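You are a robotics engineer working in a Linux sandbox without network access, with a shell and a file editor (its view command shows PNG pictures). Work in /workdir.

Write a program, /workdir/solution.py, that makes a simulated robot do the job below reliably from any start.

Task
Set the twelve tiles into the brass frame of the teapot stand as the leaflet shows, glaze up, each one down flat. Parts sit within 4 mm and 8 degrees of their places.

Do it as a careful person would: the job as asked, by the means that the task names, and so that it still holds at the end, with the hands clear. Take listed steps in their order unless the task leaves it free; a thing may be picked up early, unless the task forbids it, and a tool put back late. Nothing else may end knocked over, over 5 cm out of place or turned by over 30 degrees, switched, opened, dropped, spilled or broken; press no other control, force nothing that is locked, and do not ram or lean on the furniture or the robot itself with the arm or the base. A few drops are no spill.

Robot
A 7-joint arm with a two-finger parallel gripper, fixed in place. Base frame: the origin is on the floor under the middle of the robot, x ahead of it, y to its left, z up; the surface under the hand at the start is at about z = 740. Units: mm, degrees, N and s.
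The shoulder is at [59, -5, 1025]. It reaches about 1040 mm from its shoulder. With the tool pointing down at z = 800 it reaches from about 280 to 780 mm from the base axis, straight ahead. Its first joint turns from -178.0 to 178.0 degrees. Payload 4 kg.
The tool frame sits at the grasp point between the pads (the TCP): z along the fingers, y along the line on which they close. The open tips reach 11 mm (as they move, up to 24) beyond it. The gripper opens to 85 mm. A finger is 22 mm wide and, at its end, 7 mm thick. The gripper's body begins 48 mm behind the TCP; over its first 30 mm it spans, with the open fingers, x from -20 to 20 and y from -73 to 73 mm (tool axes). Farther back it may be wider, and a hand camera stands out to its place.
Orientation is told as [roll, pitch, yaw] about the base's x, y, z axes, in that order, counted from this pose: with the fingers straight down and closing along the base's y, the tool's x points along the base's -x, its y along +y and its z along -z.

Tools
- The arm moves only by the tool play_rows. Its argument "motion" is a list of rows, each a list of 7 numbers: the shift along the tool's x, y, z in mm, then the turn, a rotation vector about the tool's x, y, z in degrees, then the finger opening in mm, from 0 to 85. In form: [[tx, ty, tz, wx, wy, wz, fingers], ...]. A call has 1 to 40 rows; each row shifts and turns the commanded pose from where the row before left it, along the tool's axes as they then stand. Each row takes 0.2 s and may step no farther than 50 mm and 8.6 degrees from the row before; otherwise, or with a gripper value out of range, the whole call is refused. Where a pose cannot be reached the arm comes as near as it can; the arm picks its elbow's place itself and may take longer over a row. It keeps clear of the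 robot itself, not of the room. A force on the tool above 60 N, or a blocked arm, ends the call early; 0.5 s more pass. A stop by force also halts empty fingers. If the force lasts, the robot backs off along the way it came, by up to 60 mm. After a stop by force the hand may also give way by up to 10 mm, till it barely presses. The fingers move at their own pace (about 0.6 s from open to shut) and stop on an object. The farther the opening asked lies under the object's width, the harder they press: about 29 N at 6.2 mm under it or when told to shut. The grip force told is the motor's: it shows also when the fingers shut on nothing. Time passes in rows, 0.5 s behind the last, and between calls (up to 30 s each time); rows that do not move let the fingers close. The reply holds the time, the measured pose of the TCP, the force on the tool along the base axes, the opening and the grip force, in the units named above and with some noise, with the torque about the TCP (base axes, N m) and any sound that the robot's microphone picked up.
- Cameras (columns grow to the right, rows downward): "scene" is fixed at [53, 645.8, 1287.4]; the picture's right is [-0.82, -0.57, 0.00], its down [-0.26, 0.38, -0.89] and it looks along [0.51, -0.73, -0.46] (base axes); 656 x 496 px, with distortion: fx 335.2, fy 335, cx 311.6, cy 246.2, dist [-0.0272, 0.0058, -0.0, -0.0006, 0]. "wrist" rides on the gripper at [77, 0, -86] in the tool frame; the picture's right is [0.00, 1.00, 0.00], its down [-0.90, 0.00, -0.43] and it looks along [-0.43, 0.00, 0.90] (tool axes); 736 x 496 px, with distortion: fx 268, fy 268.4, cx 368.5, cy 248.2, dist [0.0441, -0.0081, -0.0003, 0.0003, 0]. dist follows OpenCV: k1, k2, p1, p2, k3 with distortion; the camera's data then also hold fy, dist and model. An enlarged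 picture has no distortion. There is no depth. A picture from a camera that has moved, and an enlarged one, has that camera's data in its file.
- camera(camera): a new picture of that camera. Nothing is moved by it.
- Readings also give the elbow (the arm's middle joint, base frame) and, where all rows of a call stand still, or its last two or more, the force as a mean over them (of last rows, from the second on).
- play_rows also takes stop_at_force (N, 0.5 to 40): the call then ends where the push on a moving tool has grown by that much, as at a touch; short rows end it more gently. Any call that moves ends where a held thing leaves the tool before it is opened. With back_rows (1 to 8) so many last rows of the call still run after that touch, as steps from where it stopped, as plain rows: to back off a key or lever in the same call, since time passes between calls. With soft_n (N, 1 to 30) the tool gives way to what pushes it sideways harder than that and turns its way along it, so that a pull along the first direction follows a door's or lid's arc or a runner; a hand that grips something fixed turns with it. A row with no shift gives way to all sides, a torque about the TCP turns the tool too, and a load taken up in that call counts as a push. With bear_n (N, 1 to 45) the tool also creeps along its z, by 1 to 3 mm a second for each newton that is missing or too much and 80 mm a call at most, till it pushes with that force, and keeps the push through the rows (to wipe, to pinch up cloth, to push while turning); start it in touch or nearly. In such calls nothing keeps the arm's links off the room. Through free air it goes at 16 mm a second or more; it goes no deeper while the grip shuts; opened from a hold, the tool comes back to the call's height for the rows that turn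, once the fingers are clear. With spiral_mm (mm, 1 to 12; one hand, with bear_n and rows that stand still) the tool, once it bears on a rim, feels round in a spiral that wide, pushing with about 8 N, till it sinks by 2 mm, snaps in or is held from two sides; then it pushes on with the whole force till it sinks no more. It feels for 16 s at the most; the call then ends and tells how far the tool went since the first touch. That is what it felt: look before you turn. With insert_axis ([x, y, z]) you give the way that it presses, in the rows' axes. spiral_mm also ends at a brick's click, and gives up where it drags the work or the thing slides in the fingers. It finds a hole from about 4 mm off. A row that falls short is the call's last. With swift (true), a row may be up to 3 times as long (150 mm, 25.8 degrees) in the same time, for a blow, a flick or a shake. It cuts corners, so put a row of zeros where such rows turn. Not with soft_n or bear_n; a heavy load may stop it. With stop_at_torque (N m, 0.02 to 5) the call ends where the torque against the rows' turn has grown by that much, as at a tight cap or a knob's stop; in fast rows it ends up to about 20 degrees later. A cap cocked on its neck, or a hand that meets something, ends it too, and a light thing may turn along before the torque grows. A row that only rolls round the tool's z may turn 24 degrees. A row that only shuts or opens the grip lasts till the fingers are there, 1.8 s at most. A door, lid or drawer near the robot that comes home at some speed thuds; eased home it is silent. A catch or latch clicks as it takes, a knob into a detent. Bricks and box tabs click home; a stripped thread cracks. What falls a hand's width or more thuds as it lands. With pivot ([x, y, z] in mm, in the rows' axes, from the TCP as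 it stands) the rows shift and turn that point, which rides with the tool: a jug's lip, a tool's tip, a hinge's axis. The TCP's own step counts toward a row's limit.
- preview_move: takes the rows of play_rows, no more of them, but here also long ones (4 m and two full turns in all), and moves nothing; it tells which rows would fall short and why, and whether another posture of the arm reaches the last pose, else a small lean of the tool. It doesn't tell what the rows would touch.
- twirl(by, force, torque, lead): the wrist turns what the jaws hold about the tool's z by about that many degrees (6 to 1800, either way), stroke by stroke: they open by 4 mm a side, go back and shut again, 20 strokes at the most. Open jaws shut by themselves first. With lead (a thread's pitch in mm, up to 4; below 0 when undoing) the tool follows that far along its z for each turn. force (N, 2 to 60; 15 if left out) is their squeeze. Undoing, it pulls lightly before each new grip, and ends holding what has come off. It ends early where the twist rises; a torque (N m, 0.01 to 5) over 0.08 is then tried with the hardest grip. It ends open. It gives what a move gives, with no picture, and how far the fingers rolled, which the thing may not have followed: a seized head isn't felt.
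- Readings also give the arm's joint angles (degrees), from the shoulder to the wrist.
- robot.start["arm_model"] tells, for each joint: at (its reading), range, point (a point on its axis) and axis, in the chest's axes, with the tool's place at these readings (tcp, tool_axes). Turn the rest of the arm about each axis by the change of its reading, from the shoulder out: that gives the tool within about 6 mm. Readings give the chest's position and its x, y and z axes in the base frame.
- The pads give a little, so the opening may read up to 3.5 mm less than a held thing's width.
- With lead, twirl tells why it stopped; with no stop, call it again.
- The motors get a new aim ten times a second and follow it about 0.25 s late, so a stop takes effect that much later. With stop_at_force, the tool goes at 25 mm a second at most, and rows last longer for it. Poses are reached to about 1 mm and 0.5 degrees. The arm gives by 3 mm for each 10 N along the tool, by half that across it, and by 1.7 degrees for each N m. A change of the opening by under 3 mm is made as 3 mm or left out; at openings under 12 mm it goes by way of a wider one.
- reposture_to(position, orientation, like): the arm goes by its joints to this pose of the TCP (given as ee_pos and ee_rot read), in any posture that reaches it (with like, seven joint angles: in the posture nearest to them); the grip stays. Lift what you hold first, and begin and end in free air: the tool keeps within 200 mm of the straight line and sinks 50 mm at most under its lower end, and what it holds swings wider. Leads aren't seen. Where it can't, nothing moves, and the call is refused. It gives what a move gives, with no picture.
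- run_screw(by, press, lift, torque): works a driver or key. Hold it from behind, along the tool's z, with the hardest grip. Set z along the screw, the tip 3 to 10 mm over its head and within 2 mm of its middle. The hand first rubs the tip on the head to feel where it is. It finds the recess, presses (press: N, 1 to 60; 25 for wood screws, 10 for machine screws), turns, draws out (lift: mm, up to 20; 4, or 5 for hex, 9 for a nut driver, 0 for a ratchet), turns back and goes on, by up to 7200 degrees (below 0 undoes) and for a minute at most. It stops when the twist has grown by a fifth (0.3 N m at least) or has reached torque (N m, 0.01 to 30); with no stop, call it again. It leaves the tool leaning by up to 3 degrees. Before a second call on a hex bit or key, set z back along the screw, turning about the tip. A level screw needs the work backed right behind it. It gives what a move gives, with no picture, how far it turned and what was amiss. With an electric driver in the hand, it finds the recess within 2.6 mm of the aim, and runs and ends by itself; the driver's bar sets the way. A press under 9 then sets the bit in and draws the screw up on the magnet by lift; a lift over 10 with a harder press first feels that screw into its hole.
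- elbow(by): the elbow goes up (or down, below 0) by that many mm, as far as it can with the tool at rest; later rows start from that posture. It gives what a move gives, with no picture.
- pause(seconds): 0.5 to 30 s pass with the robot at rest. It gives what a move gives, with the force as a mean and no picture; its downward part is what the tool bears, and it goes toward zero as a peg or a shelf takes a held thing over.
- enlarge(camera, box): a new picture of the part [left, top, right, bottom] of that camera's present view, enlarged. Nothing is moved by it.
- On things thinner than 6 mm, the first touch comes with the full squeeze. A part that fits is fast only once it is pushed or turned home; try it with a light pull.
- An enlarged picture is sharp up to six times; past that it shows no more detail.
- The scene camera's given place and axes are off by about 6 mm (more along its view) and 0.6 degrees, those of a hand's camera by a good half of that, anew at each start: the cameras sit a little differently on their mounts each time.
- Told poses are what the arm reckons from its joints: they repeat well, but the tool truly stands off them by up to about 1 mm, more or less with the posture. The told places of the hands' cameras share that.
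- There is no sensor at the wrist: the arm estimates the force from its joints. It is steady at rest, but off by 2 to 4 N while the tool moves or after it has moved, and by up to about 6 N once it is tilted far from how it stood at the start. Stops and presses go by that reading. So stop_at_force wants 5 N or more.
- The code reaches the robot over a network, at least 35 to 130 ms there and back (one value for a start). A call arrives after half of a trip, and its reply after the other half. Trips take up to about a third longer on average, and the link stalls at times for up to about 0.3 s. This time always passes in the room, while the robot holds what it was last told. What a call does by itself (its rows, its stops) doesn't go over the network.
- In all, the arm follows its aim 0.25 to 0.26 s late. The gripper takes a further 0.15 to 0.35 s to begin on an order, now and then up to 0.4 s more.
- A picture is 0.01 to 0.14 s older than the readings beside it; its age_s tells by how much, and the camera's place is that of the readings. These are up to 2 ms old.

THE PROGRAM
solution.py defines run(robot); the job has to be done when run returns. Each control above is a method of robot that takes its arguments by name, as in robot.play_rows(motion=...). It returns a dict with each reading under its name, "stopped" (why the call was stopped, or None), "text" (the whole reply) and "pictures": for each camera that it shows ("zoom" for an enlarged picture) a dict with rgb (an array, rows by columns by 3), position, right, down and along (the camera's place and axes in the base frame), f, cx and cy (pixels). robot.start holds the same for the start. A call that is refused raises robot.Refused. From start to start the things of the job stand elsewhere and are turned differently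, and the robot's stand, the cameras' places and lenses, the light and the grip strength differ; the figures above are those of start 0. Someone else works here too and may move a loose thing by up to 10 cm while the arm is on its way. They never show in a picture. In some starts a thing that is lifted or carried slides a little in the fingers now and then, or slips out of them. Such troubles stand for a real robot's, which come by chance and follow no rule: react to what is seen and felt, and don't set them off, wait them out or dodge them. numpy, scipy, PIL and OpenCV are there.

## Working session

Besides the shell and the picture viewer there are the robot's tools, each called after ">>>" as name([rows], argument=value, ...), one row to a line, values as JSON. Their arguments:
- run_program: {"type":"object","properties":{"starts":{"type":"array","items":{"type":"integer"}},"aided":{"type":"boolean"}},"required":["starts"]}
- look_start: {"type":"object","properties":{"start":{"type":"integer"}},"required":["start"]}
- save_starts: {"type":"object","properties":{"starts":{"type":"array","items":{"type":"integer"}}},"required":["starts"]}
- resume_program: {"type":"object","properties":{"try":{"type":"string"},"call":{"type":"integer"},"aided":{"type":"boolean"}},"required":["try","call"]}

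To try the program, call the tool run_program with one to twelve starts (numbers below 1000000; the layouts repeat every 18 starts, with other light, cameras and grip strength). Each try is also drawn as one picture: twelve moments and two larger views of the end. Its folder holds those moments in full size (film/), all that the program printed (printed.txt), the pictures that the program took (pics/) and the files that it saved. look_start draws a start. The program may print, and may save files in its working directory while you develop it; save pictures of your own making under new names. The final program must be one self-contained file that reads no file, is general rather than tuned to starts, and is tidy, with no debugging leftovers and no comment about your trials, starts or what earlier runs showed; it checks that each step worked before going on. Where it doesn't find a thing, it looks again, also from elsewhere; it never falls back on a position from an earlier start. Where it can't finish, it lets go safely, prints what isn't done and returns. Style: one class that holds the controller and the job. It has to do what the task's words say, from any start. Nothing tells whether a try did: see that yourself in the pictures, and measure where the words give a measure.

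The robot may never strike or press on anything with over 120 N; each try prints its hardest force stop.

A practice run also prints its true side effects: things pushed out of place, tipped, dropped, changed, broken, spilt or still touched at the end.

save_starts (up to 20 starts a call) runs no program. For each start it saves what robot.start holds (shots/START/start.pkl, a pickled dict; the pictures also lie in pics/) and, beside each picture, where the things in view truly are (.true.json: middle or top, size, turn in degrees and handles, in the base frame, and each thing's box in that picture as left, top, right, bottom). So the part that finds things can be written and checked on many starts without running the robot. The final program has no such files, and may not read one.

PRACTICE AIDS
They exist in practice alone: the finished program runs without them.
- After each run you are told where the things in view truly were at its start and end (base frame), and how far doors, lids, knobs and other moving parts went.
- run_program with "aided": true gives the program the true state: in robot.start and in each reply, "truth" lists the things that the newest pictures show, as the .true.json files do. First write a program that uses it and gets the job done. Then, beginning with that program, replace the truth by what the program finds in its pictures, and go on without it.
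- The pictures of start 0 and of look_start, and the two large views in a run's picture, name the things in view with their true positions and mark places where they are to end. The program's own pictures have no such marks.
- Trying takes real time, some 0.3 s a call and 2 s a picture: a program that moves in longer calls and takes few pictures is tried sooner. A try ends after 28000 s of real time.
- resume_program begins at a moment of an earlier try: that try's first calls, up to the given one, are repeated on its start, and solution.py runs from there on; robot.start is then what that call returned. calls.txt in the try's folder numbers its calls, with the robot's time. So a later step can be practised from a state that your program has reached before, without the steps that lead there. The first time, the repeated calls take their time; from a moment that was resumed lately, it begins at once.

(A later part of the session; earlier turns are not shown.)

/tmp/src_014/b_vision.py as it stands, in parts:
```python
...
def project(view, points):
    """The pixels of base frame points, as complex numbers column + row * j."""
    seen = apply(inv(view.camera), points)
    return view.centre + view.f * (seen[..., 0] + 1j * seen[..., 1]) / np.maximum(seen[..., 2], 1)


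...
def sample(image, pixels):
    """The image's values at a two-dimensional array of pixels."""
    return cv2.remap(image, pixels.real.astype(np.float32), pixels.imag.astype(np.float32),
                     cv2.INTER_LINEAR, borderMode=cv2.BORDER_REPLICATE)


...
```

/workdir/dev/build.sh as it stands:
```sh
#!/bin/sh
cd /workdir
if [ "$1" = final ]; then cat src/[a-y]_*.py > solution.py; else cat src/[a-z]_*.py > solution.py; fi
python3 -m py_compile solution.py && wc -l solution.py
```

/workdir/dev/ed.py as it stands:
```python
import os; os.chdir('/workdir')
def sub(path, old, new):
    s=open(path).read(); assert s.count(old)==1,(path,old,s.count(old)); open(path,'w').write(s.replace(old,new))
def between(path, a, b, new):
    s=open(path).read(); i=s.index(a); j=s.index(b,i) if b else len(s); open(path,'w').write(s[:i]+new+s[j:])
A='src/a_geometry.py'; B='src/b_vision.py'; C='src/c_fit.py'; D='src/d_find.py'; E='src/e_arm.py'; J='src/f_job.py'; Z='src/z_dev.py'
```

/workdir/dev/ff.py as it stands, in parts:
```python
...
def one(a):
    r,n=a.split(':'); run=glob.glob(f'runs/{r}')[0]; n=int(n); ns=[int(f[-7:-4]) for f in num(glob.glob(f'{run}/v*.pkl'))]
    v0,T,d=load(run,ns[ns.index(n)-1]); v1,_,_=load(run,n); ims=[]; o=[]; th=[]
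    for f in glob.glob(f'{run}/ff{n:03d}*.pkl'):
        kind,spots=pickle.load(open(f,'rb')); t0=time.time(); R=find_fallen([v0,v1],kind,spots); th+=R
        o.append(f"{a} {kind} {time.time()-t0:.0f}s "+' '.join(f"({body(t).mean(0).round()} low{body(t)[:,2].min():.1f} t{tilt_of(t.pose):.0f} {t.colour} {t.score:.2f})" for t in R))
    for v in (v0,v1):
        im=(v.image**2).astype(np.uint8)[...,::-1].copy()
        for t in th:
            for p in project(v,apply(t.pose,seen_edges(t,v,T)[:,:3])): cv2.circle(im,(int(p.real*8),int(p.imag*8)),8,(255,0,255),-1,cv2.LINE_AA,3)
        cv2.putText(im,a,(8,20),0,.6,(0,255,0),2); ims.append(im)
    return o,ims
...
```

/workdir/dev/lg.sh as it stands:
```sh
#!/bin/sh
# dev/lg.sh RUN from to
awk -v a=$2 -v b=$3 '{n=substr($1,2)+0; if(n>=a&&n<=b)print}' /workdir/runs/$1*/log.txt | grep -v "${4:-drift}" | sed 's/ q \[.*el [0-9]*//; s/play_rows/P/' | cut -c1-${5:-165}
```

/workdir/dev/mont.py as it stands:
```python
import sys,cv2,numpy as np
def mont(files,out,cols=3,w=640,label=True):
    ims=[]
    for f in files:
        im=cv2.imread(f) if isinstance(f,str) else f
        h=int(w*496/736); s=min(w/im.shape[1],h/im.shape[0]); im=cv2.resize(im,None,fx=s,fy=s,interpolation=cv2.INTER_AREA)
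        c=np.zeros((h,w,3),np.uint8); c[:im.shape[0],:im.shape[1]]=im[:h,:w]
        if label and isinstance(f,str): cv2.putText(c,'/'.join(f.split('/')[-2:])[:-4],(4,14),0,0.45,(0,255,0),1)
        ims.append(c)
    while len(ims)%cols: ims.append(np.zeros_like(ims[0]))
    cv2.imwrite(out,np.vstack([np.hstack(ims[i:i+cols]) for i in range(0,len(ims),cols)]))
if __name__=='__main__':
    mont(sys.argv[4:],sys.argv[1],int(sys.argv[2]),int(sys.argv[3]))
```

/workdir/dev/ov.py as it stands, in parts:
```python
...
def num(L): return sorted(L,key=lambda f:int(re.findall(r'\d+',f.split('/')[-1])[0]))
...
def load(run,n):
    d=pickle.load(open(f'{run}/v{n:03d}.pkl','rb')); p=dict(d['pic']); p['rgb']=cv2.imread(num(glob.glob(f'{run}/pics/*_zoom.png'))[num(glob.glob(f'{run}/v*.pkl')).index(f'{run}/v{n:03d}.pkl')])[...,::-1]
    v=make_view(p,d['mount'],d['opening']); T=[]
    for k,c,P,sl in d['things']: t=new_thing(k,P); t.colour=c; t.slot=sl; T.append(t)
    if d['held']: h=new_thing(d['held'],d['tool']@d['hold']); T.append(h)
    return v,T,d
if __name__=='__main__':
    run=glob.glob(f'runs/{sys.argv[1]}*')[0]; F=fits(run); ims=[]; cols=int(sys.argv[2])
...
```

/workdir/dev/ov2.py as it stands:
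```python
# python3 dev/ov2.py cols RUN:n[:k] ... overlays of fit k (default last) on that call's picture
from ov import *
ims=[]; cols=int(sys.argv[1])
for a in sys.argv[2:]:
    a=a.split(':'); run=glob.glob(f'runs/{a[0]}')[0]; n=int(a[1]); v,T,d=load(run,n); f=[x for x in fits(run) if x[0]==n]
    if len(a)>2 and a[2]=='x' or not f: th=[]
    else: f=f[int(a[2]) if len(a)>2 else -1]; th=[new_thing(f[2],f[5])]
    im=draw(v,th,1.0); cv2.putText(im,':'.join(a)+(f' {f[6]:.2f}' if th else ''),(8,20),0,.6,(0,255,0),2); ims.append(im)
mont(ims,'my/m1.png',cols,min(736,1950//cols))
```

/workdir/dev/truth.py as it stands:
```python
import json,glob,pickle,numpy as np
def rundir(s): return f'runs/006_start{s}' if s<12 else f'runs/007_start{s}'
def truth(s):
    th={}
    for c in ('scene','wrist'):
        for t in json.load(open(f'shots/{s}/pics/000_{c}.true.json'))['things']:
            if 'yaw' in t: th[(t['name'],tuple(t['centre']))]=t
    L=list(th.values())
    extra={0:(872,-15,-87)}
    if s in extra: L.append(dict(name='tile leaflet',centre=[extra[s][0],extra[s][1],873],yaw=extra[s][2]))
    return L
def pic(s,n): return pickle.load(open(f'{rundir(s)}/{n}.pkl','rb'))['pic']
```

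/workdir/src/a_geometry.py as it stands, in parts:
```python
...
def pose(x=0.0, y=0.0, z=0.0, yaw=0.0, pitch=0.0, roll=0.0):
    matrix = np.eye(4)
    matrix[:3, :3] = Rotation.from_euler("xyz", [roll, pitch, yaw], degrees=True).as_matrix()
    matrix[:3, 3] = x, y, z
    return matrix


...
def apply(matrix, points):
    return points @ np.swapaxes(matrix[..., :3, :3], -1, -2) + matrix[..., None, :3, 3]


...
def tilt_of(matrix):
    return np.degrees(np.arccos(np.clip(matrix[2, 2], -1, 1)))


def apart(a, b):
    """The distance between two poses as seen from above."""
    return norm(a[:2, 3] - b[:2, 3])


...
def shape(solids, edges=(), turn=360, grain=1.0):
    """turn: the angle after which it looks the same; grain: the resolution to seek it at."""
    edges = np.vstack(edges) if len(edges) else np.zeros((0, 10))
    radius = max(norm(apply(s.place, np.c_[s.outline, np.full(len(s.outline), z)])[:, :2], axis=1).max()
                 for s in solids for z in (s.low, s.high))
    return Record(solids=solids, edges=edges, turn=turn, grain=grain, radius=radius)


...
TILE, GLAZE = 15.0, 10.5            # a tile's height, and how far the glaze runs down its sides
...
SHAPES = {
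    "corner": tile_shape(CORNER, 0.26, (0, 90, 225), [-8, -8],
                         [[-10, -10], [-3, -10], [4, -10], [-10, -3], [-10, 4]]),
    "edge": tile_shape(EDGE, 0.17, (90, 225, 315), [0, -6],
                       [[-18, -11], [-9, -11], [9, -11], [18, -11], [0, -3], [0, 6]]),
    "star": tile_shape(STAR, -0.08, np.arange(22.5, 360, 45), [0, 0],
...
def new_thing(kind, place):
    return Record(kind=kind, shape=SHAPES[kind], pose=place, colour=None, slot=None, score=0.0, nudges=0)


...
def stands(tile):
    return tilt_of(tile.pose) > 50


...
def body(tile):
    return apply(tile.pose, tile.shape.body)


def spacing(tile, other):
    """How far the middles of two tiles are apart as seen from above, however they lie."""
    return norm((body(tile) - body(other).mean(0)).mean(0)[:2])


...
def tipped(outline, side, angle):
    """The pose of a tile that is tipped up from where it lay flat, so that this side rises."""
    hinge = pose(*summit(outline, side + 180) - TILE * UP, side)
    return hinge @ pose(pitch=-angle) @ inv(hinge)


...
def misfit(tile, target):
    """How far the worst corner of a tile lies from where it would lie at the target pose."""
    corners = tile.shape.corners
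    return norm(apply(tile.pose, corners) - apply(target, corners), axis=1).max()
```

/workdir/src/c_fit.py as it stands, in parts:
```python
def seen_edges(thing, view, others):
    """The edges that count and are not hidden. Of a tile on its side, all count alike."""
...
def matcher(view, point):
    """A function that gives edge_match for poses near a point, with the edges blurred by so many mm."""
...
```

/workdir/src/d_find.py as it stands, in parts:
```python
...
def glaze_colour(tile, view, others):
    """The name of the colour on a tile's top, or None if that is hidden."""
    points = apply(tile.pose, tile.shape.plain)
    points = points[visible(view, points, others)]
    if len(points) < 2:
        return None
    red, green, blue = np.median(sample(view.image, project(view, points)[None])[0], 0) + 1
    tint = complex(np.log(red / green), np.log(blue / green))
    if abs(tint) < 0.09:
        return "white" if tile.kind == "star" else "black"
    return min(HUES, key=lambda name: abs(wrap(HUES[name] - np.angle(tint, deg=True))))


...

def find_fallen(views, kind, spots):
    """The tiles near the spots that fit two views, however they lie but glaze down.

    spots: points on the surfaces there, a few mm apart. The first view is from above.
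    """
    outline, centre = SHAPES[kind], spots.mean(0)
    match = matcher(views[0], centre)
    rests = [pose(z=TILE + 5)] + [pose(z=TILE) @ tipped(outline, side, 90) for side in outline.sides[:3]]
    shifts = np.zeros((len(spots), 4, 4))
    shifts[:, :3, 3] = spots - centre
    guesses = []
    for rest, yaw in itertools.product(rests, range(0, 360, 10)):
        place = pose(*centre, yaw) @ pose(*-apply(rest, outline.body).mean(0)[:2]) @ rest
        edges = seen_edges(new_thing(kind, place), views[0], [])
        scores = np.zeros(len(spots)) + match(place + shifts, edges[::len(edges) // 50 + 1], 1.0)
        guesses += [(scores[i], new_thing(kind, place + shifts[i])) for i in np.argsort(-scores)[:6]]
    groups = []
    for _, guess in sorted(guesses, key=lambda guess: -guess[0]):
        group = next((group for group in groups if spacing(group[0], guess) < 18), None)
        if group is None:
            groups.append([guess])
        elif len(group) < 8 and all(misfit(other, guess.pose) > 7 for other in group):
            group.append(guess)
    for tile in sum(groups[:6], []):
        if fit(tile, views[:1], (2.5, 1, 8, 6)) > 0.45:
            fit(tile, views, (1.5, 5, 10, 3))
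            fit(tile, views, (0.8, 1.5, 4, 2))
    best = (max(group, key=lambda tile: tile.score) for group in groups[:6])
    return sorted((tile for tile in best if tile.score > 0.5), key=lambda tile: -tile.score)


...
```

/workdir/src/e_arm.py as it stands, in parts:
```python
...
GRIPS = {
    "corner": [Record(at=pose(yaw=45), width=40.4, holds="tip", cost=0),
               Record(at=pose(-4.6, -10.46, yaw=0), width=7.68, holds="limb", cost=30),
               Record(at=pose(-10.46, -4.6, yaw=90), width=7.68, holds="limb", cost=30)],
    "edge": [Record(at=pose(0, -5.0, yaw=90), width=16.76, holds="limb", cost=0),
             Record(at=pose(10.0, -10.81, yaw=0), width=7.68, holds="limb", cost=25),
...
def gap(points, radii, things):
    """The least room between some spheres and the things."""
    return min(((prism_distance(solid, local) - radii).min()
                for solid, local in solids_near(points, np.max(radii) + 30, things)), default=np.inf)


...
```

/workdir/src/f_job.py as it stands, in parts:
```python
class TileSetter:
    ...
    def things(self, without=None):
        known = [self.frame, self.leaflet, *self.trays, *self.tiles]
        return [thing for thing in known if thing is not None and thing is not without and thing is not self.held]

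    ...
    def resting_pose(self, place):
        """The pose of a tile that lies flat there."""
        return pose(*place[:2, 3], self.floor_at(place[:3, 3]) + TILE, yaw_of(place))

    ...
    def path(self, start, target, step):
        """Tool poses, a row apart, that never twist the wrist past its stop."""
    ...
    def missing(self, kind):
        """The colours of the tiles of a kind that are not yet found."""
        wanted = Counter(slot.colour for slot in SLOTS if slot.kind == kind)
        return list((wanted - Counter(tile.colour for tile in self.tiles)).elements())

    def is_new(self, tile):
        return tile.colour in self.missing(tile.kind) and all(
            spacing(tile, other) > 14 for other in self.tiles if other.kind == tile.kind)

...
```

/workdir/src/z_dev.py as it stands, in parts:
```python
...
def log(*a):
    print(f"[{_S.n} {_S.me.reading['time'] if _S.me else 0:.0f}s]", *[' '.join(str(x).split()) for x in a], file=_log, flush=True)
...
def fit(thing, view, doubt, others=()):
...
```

View /workdir/my/m1.png

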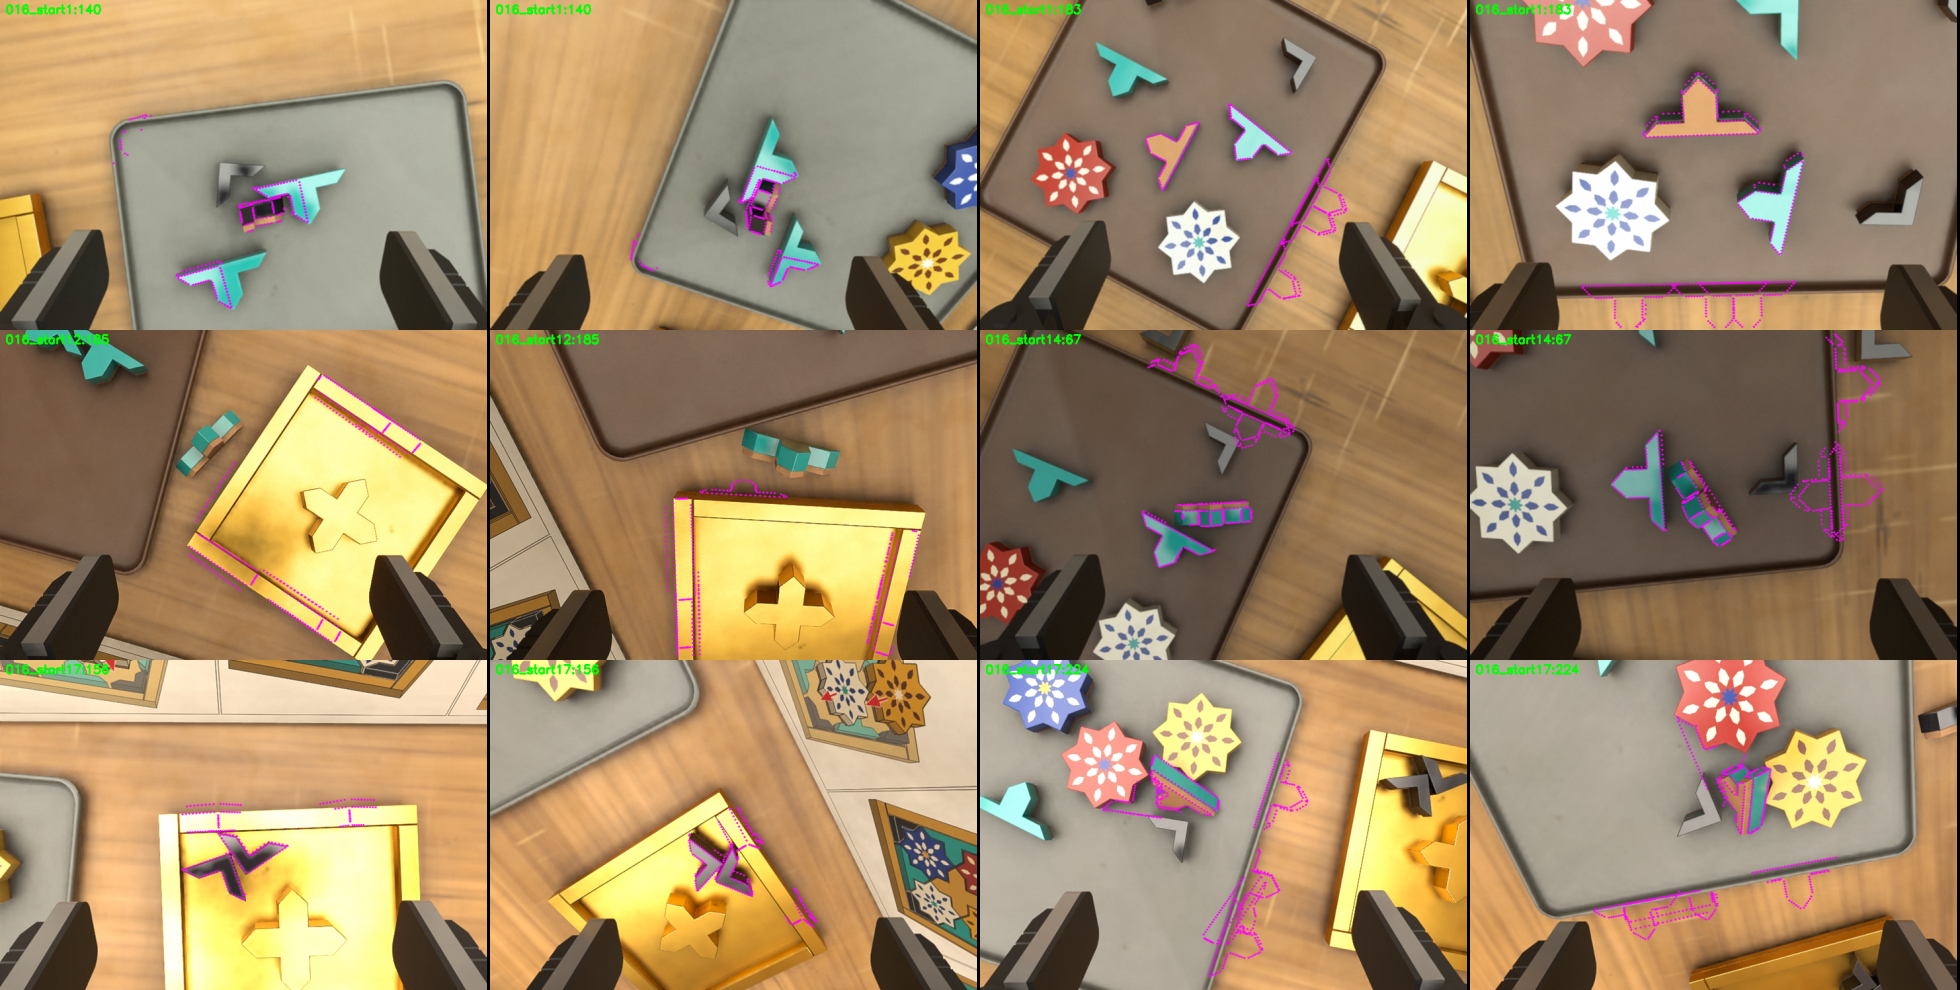

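```bash
cd /workdir && export OMP_NUM_THREADS=1 OPENBLAS_NUM_THREADS=1 && cat dev/lib.py | head -30; cat > dev/ff2.py <<'EOF'
# offline: reruns spot_fallen's acceptance on stored views
from ov import *
from multiprocessing import Pool
def one(a):
    r,n=a.split(':'); run=glob.glob(f'runs/{r}')[0]; n=int(n); ns=[int(f[-7:-4]) for f in num(glob.glob(f'{run}/v*.pkl'))]
    v0,T,d=load(run,ns[ns.index(n)-1]); v1,_,_=load(run,n); o=[]
    for f in glob.glob(f'{run}/ff{n:03d}*.pkl'):
        kind,spots=pickle.load(open(f,'rb')); R=find_fallen([v0,v1],kind,spots)
        for t in R[:5]:
            pts=apply(t.pose,t.shape.plain); c=np.median(sample(v0.image,project(v0,pts)[None])[0],0)+1
            o.append(f"{a} {kind} ({body(t).mean(0).round()} t{tilt_of(t.pose):.0f} {glaze_colour(t,v0,[])} tint {np.log(c[0]/c[1]):.2f},{np.log(c[2]/c[1]):.2f} {t.score:.2f}) gaps "+' '.join(f"{x.kind}:{gap(body(t),0,[x]):.1f}" for x in T if gap(body(t),0,[x])<5))
    return o
if __name__=='__main__':
    for o in Pool(2).map(one,sys.argv[1:]): print('\n'.join(o))
EOF
python3 dev/ff2.py 016_start1:140 016_start14:67 016_start17:156; dev/lg.sh 016_start1/ 50 62 2>/dev/null; awk '{n=substr($1,2)+0; if(n>=54&&n<=62)print}' runs/016_start1/log.txt | grep -v drift | cut -c1-200; dev/lg.sh 016_start12 78 87; dev/lg.sh 016_start12 160 168; dev/lg.sh 016_start17 224 229
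```

```text
import glob,sys,os,pickle,time
sys.path.insert(0,'/workdir/dev')
from truth import truth,pic,rundir
from mont import mont
import numpy as np
np.set_printoptions(suppress=True,linewidth=200,precision=2)
exec(compile(''.join(open(f).read() for f in sorted(glob.glob('/workdir/src/[a-y]_*.py'))),'SRC','exec'),globals())
if 'CAMERA' not in globals(): CAMERA=pose(77,0,-86)@pose(pitch=-25.55)@pose(yaw=90)
def kind_of(n): return 'frame' if 'frame' in n else 'leaflet' if 'leaf' in n else 'tray' if 'tray' in n else n.split()[1]
def true_things(T):
    out=[]
    for t in T:
        k=kind_of(t['name']); z=740 if k=='leaflet' else t['foot_top_z'][1]
        th=new_thing(k,pose(t['centre'][0],t['centre'][1],z,t['yaw'])); th.colour=t['name'].split()[0]; out.append(th)
    return out
def draw(view,things,scale=1,others=()):
    im=cv2.resize((view.image**2).astype(np.uint8)[...,::-1],None,fx=scale,fy=scale,interpolation=cv2.INTER_CUBIC)
    for t in things:
        P=apply(t.pose,t.shape.edges[:,:3]); v=visible(view,P,[*things,*others]); u=(project(view,P)+.5+.5j)*scale-.5-.5j
        for p,ok,w in zip(u,v,t.shape.edges[:,9]):
            if ok: cv2.circle(im,(int(round(p.real*8)),int(round(p.imag*8))),8,(255,0,255) if w==1 else (255,255,0),-1,cv2.LINE_AA,3)
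    return im
016_start1:140 corner ([ 698. -127.  753.] t4 teal tint -0.39,-0.03 0.72) gaps tray:0.3 edge:0.1
016_start1:140 corner ([652. -72. 752.] t1 teal tint -0.21,-0.03 0.71) gaps tray:0.4 edge:0.5
016_start1:140 corner ([652. -72. 752.] t1 teal tint -0.21,-0.03 0.71) gaps tray:0.4 edge:0.5
016_start1:140 corner ([ 697. -127.  752.] t2 teal tint -0.39,-0.03 0.71) gaps tray:0.4 edge:-0.7
016_start1:140 corner ([ 690. -109.  755.] t91 black tint -0.00,-0.06 0.70) gaps tray:-0.6 edge:4.5
016_start14:67 edge ([659. 306. 752.] t0 teal tint -0.36,-0.03 0.95) gaps tray:-0.2 edge:-0.1
016_start14:67 edge ([691. 288. 755.] t90 teal tint -0.32,-0.04 0.81) gaps tray:-0.4 edge:-2.9
016_start14:67 edge ([783. 348. 749.] t45 yellow tint 0.18,-0.20 0.68) gaps tray:-2.0 corner:3.2
016_start14:67 edge ([781. 288. 750.] t31 yellow tint 0.18,-0.19 0.67) gaps tray:-0.1
016_start14:67 edge ([783. 349. 745.] t41 yellow tint 0.18,-0.20 0.66) gaps tray:-0.3 corner:1.9
016_start17:156 corner ([678.  54. 757.] t1 black tint 0.09,0.01 0.86) gaps frame:0.4 corner:0.4
016_start17:156 corner ([696.  36. 756.] t1 red tint 0.09,0.01 0.85) gaps frame:-0.6 corner:4.2
016_start17:156 corner ([712.  58. 755.] t89 yellow tint 0.05,-0.32 0.58) gaps frame:-2.4
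016_start17:156 corner ([719. -21. 748.] t86 yellow tint 0.11,-0.27 0.52) gaps frame:-3.5
[54 107s] play_rows 8  [682.3, -96.4, 891.6] [-0.1, 25.2, 171.1] w 85.0 f [1.1, -0.7, 1.1] q [-14 37 -7 91 10 28 -8] el 1363   1.6
[56 109s] play_rows 10  [724.8, -130.0, 890.6] [0.3, 0.0, 111.4] w 85.0 f [-1.1, 0.3, 0.3] q [ -9 60 8 36 -7 85 -55] el 1232   2.0
[57 112s] FALLEN corner [('(744.69 -73.28 759.02 y-113.4 t89.5)', 0.82), ('(649.64 -170.13 759.71 y77.5 t1.2)', 0.8), ('(647.61 -68.73 759.48 y96.9 t1.5)', 0.75), ('(651.15 -98.76 759.69 y-173.3 t0.7)
[57 112s] EXP found (744.69 -73.28 759.02 y-113.4 t89.5) low 744.2 score 0.82
[58 112s] play_rows 20  [738.7, -58.9, 872.5] [0.5, 1.4, -98.2] w 27.4 f [0.7, -0.7, -0.6] q [-10 62 -17 38 14 81 82] el 1224   11.5
[59 133s] elbow 0  [739.0, -58.4, 872.3] [0.5, 1.4, -98.2] w 27.4 f [0.4, 0.5, 0.2] q [-7 61 -6 38 4 81 86] el 1229   1.1
[60 134s] play_rows 3  [738.8, -58.6, 821.4] [0.6, 1.8, -98.2] w 27.4 f [0.7, 0.9, 0.9] q [-7 63 -4 42 2 74 87] el 1215   1.0
[61 135s] fit takeL corner 0.19 (744.63 -73.65 759.02 y-111.8 t89.5) d [ 0.01 0.38 -0.01 1.6 -0.05 0.01] 
[61 135s] fit takeF corner 0.20 (744.91 -73.29 759.82 y-100.3 t89.9) d [ 0.79 -0.04 0.23 0.24 -0.41 -0.46] 
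[61 135s] fit takeF corner 0.23 (730.64 -75.96 767.02 y-54.4 t97.8) d [ 8.23 4.4 -13.47 -3.51 -8.04 5.86] 
[61 135s] fit takeF corner 0.29 (730.63 -76.73 767.67 y-65.9 t98.3) d [ 0.76 0.66 0.04 0.47 -0.55 4.42] 
[61 135s] TROUBLE in take the black corner is not where it was
[61 135s] EXP FAIL the black corner is not where it was
[62 135s] play_rows 3  [739.1, -59.3, 850.3] [0.6, 1.8, -98.2] w 27.4 f [0.2, 0.3, -0.6] q [-7 62 -4 40 2 77 87] el 1224   0.9
[78 182s] P 21  [707.1, 285.0, 805.1] [6.3, 34.8, -171.2] w 16.6 f [1.3, 1.0, 0.0]   5.8
[79 187s] P 3  [707.0, 284.8, 805.1] [6.4, 34.8, -171.2] w 41.4 f [1.4, 1.0, 0.1]   2.2
[80 189s] P 4  [706.6, 284.9, 855.4] [6.0, 34.7, -171.3] w 85.1 f [0.9, 0.2, -0.2]   1.1
[80 190s] EXP drop edge (723.00 285.06 792.62 y95.0 t45.1)
[81 190s] P 4  [678.6, 272.1, 891.3] [0.1, 25.1, -156.2] w 85.1 f [-0.6, 1.9, -0.8]   1.1
[83 192s] P 9  [707.7, 286.1, 894.6] [0.0, 12.2, -96.2] w 85.1 f [-0.3, 0.5, -0.8]   1.7
[84 194s] FALLEN edge [('(652.86 297.71 758.60 y80.7 t1.3)', 0.9), ('(726.07 291.97 757.95 y101.4 t1.8)', 0.86), ('(642.04 224.58 751.93 y-177.0 t22.7)', 0.7), ('(77
[84 194s] EXP found (726.07 291.97 757.95 y101.4 t1.8) low 742.2 score 0.86
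[85 194s] P 11  [714.4, -105.0, 813.4] [0.1, -0.1, -170.1] w 20.0 f [-0.6, 0.7, -0.5]   14.2
[86 217s] fit takeL corner 0.26 (718.72 -92.98 759.22 y102.0 t0.0) d [ 0.63 0.35 0. 0. -0. 1.88] 
[86 217s] fit takeF corner 0.27 (718.93 -93.04 759.07 y101.1 t3.4) d [ 0.54 0.15 -0.15 -0.68 3.3 0.97] 
[86 217s] fit takeF corner 0.27 (711.50 -103.87 767.81 y99.2 t2.0) d [-8.83 9.37 8.59 -1.73 -0.99 -0.93] 
[86 217s] fit takeF corner 0.35 (711.09 -103.92 770.75 y100.7 t1.1) d [ 0.06 0.33 2.95 2.18 -0.02 1.47] 
[86 217s] TROUBLE in take the black corner is not where it was
[86 217s] EXP FAIL the black corner is not where it was
[87 217s] P 3  [714.6, -104.5, 850.7] [0.1, 0.0, -170.0] w 20.0 f [-1.4, 0.3, -2.1]   0.9
[160 405s] P 3  [635.8, 374.0, 805.5] [-0.6, 35.1, 161.6] w 41.4 f [0.1, 0.0, -0.9]   1.6
[161 406s] P 4  [636.2, 374.2, 855.1] [-0.6, 35.1, 161.7] w 85.1 f [1.1, 0.5, -1.9]   1.4
[161 408s] EXP drop edge (651.48 369.26 793.45 y72.2 t45.1)
[162 408s] P 8  [609.8, 357.0, 892.6] [-0.3, 25.1, -147.1] w 85.1 f [0.6, 1.5, -0.9]   1.7
[164 410s] P 9  [635.3, 375.9, 894.8] [-0.2, 12.0, -87.2] w 85.1 f [-2.1, 0.9, 0.0]   1.7
[165 413s] FALLEN edge [('(654.31 296.83 759.02 y76.3 t0.4)', 0.94), ('(664.54 339.09 759.00 y46.6 t1.5)', 0.94), ('(647.01 405.83 758.75 y84.1 t3.1)', 0.92), ('(602
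[165 413s] EXP found (664.54 339.09 759.00 y46.6 t1.5) low 743.7 score 0.94
[166 413s] P 15  [666.8, -169.8, 812.7] [1.1, -8.9, -160.9] w 19.2 f [-1.2, 1.7, -0.1]   13.5
[167 436s] fit takeL corner 0.75 (667.23 -158.19 759.04 y109.9 t1.3) d [-0.24 -0.13 -0. -0. -0.01 0.61] 
[167 436s] fit takeF corner 0.81 (668.29 -157.96 761.24 y110.3 t2.0) d [-0.4 -1.24 2.18 2.84 0.02 1.01] 
[167 436s] fit takeF corner 0.81 (668.41 -157.92 761.46 y110.3 t2.1) d [-0.41 -1.37 2.4 2.86 0.07 1.03] 
[167 436s] fit takeF corner 0.81 (668.55 -157.88 761.64 y110.3 t2.3) d [-0.01 -0.13 0.19 0.27 -0.22 0.01] 
[167 436s] TROUBLE in take the black corner is not where it was
[167 436s] EXP FAIL the black corner is not where it was
[168 436s] P 3  [667.5, -169.0, 850.5] [1.1, -8.8, -160.8] w 19.2 f [-1.2, 1.4, -0.8]   0.9
[224 554s] FALLEN edge [('(638.68 208.01 753.56 y-105.7 t117.5)', 0.68), ('(653.06 133.95 754.41 y178.5 t32.0)', 0.62), ('(588.07 131.38 744.34 y178.3 t5.5)', 0.6), 
[224 554s] EXP not found
[225 554s] P 9  [674.5, 43.2, 814.3] [-1.3, -10.7, -159.0] w 19.9 f [0.3, -0.8, -1.5]   13.3
[226 578s] fit takeL corner 0.96 (674.20 56.17 764.46 y112.0 t1.3) d [ 0.71 -0.06 -0.02 0.03 0.01 1.27] SEAT [ 12.92 4.29 0.54 -0.4 -1.29 -73.56]
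[227 578s] P 3  [674.4, 44.8, 794.4] [-1.1, -10.3, -157.9] w 19.9 f [-0.7, 0.2, -1.3]   0.8
[228 579s] P 7 F [675.0, 45.1, 789.7] [-1.1, -10.4, -157.9] w 19.9 f [-0.2, -0.7, 0.1] stopped in row 5: the force on the tool changed by as much as was asked; the c
[228 581s] TROUBLE in take the fingers touched something at the black corner
[228 581s] EXP FAIL the fingers touched something at the black corner
[229 581s] P 5  [674.8, 44.8, 849.5] [-1.1, -10.3, -157.9] w 19.9 f [0.9, -0.2, -1.5]   1.5
```

```bash
cd /workdir && export OMP_NUM_THREADS=1 OPENBLAS_NUM_THREADS=1 && python3 dev/ov2.py 4 016_start1:55:x 016_start1:57:x 016_start1:61:0 016_start1:61:x 016_start12:86:0 016_start12:167:0 016_start17:226:0 016_start17:117:x
```

```text
(no output)
```

View /workdir/my/m1.png

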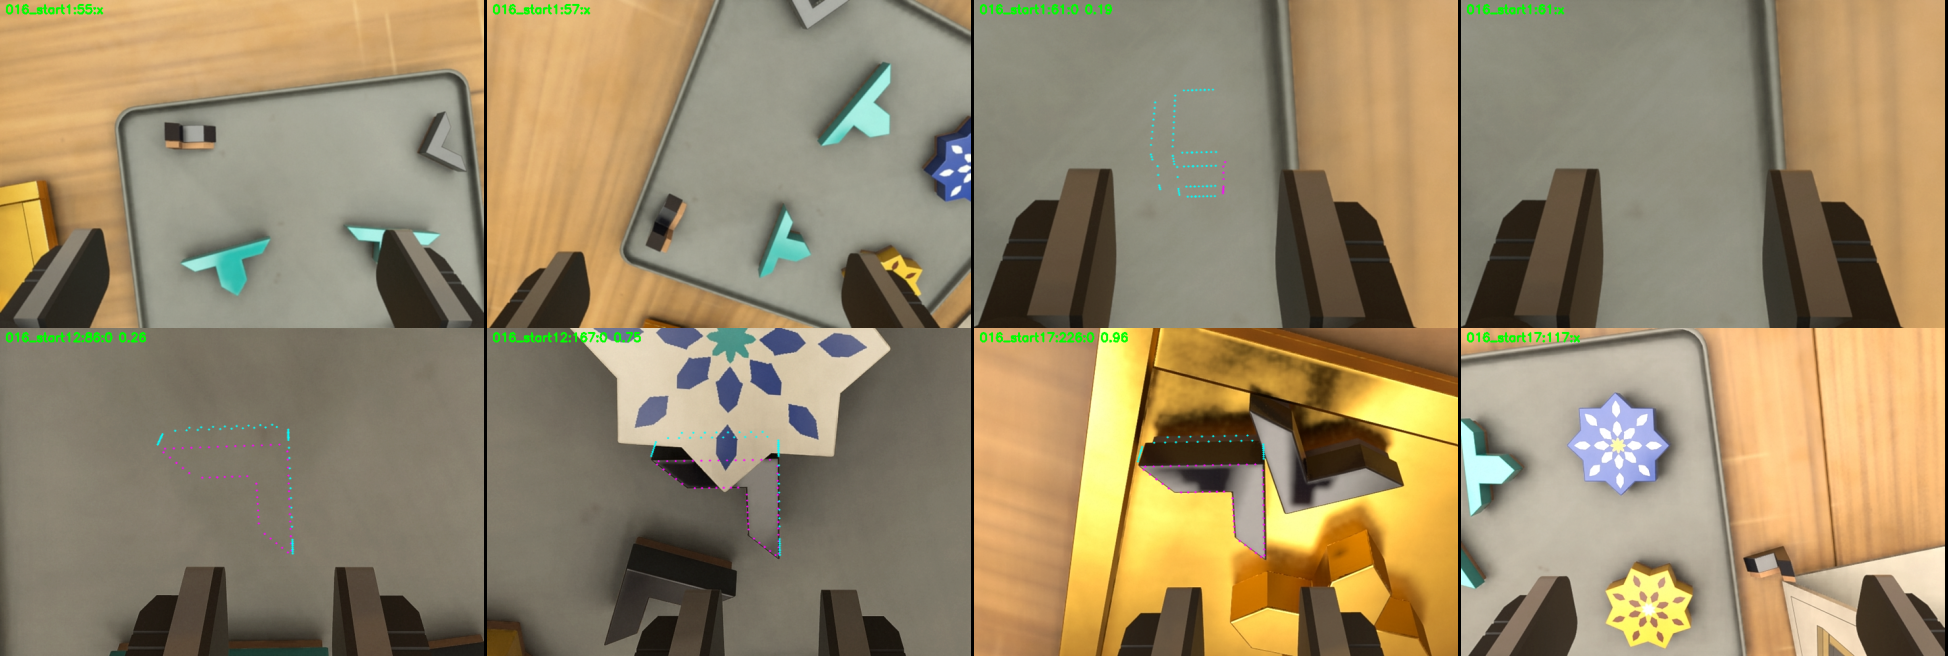

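```bash
cd /workdir && export OMP_NUM_THREADS=1 OPENBLAS_NUM_THREADS=1 && ls runs | tail -12; ls runs/01[56]*/ff*.pkl | wc -l; cp src/d_find.py /tmp/d_find_old.py; PYTHONPATH=dev python3 - <<'EOF'
from ed import *
sub(D,"    if abs(tint) < 0.09:\n","    if abs(tint) < (0.15 if tile.kind == \"corner\" else 0.09):\n")
between(D,"def find_fallen","    groups = []",'''def find_fallen(views, kind, spots):
    """The tiles near the spots that fit two views, however they lie but glaze down.

    spots: a grid of points on the surfaces there, a few mm apart. The first view is from above.
    """
    outline, centre = SHAPES[kind], spots.mean((0, 1))
    matchers = [matcher(view, centre) for view in views]
    rests = [pose(z=TILE + 3)] + [pose(z=TILE) @ tipped(outline, side, 90) for side in outline.sides[:3]]
    shifts = np.zeros((spots.size // 3, 4, 4))
    shifts[:, :3, 3] = spots.reshape(-1, 3) - centre
    guesses = []
    for rest, yaw in itertools.product(rests, range(0, 360, 10)):
        place = pose(*centre, yaw) @ pose(*-apply(rest, outline.body).mean(0)[:2]) @ rest
        scores = np.zeros(spots.shape[:2])
        for view, match, blur in zip(views, matchers, (1.0, 1.5)):
            edges = seen_edges(new_thing(kind, place), view, [])
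            scores.flat += match(place + shifts, edges[::len(edges) // 50 + 1], blur)
        scores = (scores * (scores == ndimage.maximum_filter(scores, 5))).ravel()
        guesses += [(scores[i], new_thing(kind, place + shifts[i])) for i in np.argsort(-scores)[:6]]
''')
sub(D,"sum(groups[:6], [])","sum(groups[:9], [])")
sub(D,"for group in groups[:6])","for group in groups[:9])")
EOF
cat > dev/ff3.py <<'EOF'
# offline regression of find_fallen against the logged result
from ov import *
from multiprocessing import Pool
def one(f):
    run=os.path.dirname(f); n=int(os.path.basename(f)[2:5]); ns=[int(f[-7:-4]) for f in num(glob.glob(f'{run}/v*.pkl'))]
    v0,T,d=load(run,ns[ns.index(n)-1]); v1,_,_=load(run,n)
    kind,spots=pickle.load(open(f,'rb')); spots=spots.reshape(51,51,3); t0=time.time(); R=find_fallen([v0,v1],kind,spots)
    T=[t for t in T if t.kind not in GRIPS or apart(t.pose,d['tool'])>0]
    R=[t for t in R if t.score>0.62 and all(spacing(t,o)>12 for o in T if o.kind in GRIPS)]
    old=[l for l in open(f'{run}/log.txt') if l.startswith(f'[{n} ') and 'EXP' in l]
    return f"{run[5:]}:{n} {kind} {time.time()-t0:.0f}s "+' '.join(f"({t.pose[:3,3].round()} t{tilt_of(t.pose):.0f} {t.score:.2f} r{min(gap(body(t),0,T),body(t)[:,2].min()-740):.1f} {str(glaze_colour(t,v0,[]))[:3]})" for t in R[:3])+'\n        OLD '+' '.join(old[:1]).strip()[12:70]
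if __name__=='__main__':
    for o in Pool(2).imap(one,num(glob.glob('runs/016*/ff*.pkl'))): print(o,flush=True)
EOF
timeout 570 python3 dev/ff3.py > /tmp/ff3.txt; cat /tmp/ff3.txt
```

```text
014_start16
014_start17
014_start18
014_start20
014_start23
014_start8
014_start9
015_start14
016_start1
016_start12
016_start14
016_start17
37
016_start14:52 corner 32s ([645.  98. 764.] t2 0.94 r-0.4 bla) ([659.  42. 755.] t10 0.66 r-2.9 yel) ([684. 141. 765.] t33 0.62 r-3.8 yel)
        OLD  found (644.63 97.99 764.34 y118.0 t1.6) low 748.8 score 0
016_start12:55 corner 30s ([646. 114. 764.] t89 0.87 r-0.5 red) ([641.  50. 758.] t16 0.67 r-3.6 yel) ([667. 144. 765.] t28 0.64 r-3.9 yel)
        OLD P found (646.48 114.39 763.54 y13.6 t88.8) low 748.7 score
016_start1:57 corner 22s ([745. -73. 759.] t90 0.82 r0.1 bla) ([648. -69. 759.] t2 0.75 r-0.1 tea)
        OLD P found (744.69 -73.28 759.02 y-113.4 t89.5) low 744.2 sco
016_start14:67 edge 33s ([684. 285. 759.] t90 0.81 r-2.9 tea) ([780. 288. 759.] t40 0.68 r-5.6 yel) ([658. 232. 752.] t25 0.68 r-7.5 yel)
        OLD P not found
016_start12:71 corner 28s ([624. 339. 757.] t1 0.93 r-2.0 bla) ([656. 313. 759.] t1 0.69 r-0.2 tea) ([576. 311. 758.] t14 0.69 r-1.1 yel)
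        OLD P after tipping (624.03 338.63 757.50 y-136.0 t0.9) 0.9360
016_start17:75 corner 27s ([674.  55. 764.] t1 0.96 r0.1 bla)
        OLD P found (674.39 55.49 764.46 y110.8 t1.3) low 749.1 score 
016_start1:81 edge 33s ([732. 200. 755.] t89 0.79 r-0.2 tea) ([687. 161. 745.] t70 0.70 r-13.9 yel) ([687. 161. 745.] t70 0.68 r-13.7 yel)
        OLD P found (732.04 199.84 755.06 y5.3 t89.3) low 739.8 score 
016_start14:84 corner 26s ([707.  23. 756.] t8 0.79 r-1.6 bla)
        OLD P found (707.40 23.47 755.85 y15.5 t7.5) low 738.4 score 0
016_start12:84 edge 33s ([726. 292. 758.] t2 0.86 r-2.0 tea) ([642. 225. 752.] t23 0.70 r-7.8 yel) ([774. 311. 740.] t35 0.68 r-24.1 yel)
        OLD P found (726.07 291.97 757.95 y101.4 t1.8) low 742.2 score
016_start17:88 edge 29s ([544. 294. 759.] t90 0.82 r-0.1 tea)
        OLD P found (543.89 294.08 758.53 y-75.6 t89.6) low 743.7 scor
016_start1:99 edge 28s ([ 695. -138.  760.] t1 0.96 r0.8 tea)
        OLD P after tipping (695.39 -138.26 760.08 y89.5 t0.7) 0.95987
016_start14:101 star 22s ([639. -52. 763.] t12 0.83 r-1.9 red)
        OLD XP found (638.60 -52.40 763.14 y-71.9 t12.4) low 742.4 sco
016_start12:104 star 27s ([693. -14. 761.] t15 0.87 r-0.2 whi)
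        OLD XP found (693.47 -13.90 761.45 y-68.6 t14.5) low 739.8 sco
016_start17:104 edge 23s ([545. 256. 758.] t1 0.93 r-0.9 tea)
        OLD XP after tipping (544.50 255.83 758.41 y108.2 t1.5) 0.9268
016_start1:114 corner 24s ([ 705. -226.  760.] t1 0.96 r0.1 bla)
        OLD XP found (704.74 -226.35 759.93 y64.4 t1.0) low 744.7 scor
016_start17:117 corner 26s ([752. 222. 754.] t90 0.78 r-0.1 yel)
        OLD XP found (751.87 222.07 754.46 y-170.9 t90.1) low 739.9 sc
016_start1:127 star 21s ([ 565. -113.  759.] t0 0.97 r-0.3 yel)
        OLD XP found (564.59 -112.53 758.89 y37.3 t0.2) low 743.8 scor
016_start14:129 edge 26s ([ 696. -198.  758.] t2 0.89 r-1.8 tea)
        OLD XP found (696.16 -197.88 757.85 y168.9 t1.8) low 742.4 sco
016_start17:130 star 28s ([660. 256. 767.] t18 0.89 r-0.2 red)
        OLD XP found (660.10 255.84 766.70 y-124.6 t17.9) low 743.7 sc
016_start12:136 corner 29s ([641. -67. 759.] t91 0.80 r0.3 bla) ([ 660. -115.  760.] t2 0.63 r-0.3 tea)
        OLD XP found (641.26 -67.23 758.99 y120.3 t91.2) low 744.6 sco
016_start1:140 corner 28s ([ 709. -101.  759.] t1 0.83 r-0.3 bla) ([648. -68. 760.] t1 0.71 r0.4 tea) ([648. -68. 760.] t0 0.71 r0.4 tea)
        OLD XP not found
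016_start14:144 edge 33s ([655. 364. 759.] t1 0.91 r-0.5 tea) ([683. 287. 741.] t90 0.71 r-11.1 tea)
        OLD XP found (654.52 364.39 759.01 y-110.8 t1.4) low 743.7 sco
016_start12:152 corner 31s ([ 667. -158.  759.] t1 0.89 r-0.2 bla) ([ 630. -155.  760.] t5 0.84 r-1.1 bla) ([ 661. -115.  760.] t1 0.67 r-0.7 tea)
        OLD XP after tipping (629.52 -154.97 759.85 y179.8 t6.3) 0.839
016_start1:155 edge 35s ([598. 257. 762.] t21 0.91 r0.5 tea) ([593. 161. 754.] t71 0.65 r-4.5 yel) ([519. 305. 752.] t10 0.65 r-7.6 yel)
        OLD XP found (597.61 257.12 762.32 y-49.8 t20.6) low 744.6 sco
016_start17:156 corner 30s ([701.  36. 764.] t1 0.85 r-0.6 bla) ([699. -31. 759.] t6 0.64 r-3.9 yel)
        OLD XP not found
016_start12:165 edge 33s ([665. 339. 759.] t1 0.94 r-0.5 tea)
        OLD XP found (664.54 339.09 759.00 y46.6 t1.5) low 743.7 score
016_start17:169 edge 31s ([ 669. -108.  758.] t23 0.88 r-0.4 tea) ([ 669. -127.  748.] t46 0.67 r-12.6 yel) ([ 688. -124.  754.] t34 0.65 r-6.6 yel)
        OLD XP found (669.19 -108.17 757.70 y-71.8 t23.4) low 739.6 sc
016_start1:183 edge 29s ([634. 357. 760.] t8 0.79 r-1.1 yel) ([625. 234. 756.] t35 0.68 r-4.7 yel) ([656. 234. 756.] t35 0.67 r-4.7 yel)
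        OLD XP not found
016_start12:185 edge 41s ([629. 215. 754.] t90 0.77 r-0.6 tea) ([590. 179. 742.] t91 0.72 r-12.8 yel) ([684. 117. 759.] t68 0.69 r-4.1 yel)
        OLD XP not found
016_start17:195 corner 29s ([683. 168. 758.] t91 0.82 r-0.5 bla)
        OLD XP found (683.42 168.23 757.98 y147.8 t90.7) low 743.4 sco
016_start12:202 corner 29s ([ 614. -180.  760.] t2 0.85 r-0.3 bla) ([ 667. -158.  758.] t2 0.83 r-1.1 bla) ([ 595. -111.  758.] t7 0.64 r-1.4 bla)
        OLD XP found (667.08 -158.11 758.27 y109.3 t1.9) low 743.1 sco
016_start17:211 corner 23s ([607. 200. 759.] t4 0.84 r-1.0 bla)
        OLD XP after tipping (606.53 199.77 759.08 y96.3 t4.2) 0.84168
016_start17:224 edge 30s 
        OLD XP not found
```

```bash
cd /workdir && PYTHONPATH=dev python3 - <<'EOF'
from ed import *
between(J,"        grid = point + np.array(list(itertools.product(range(-75, 76, 3)","    def find_tiles",'''        grid = point + np.dstack(np.mgrid[-75:76:3, -75:76:3])
        spots = np.dstack([grid, np.apply_along_axis(self.floor_at, 2, grid)])
        for kind in filter(self.missing, kinds):
            for tile in find_fallen(views, kind, spots):
                level = new_thing(kind, self.resting_pose(tile.pose))
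                if misfit(tile, level.pose) < 5 and fit(level, views, (1.5, 0.05, 0.05, 2)) > tile.score - 0.04:
                    tile = level
                colour = [*self.missing(kind), None][0]
                tile.colour = colour if stands(tile) else glaze_colour(tile, views[0], [])
                room = min(gap(body(tile), 0, self.things()), body(tile)[:, 2].min() - self.table)
                if tile.score > 0.7 and abs(room) < 3 and self.is_new(tile):
                    self.tiles.append(tile)

''')
EOF
dev/build.sh
```

```text
1514 solution.py
```

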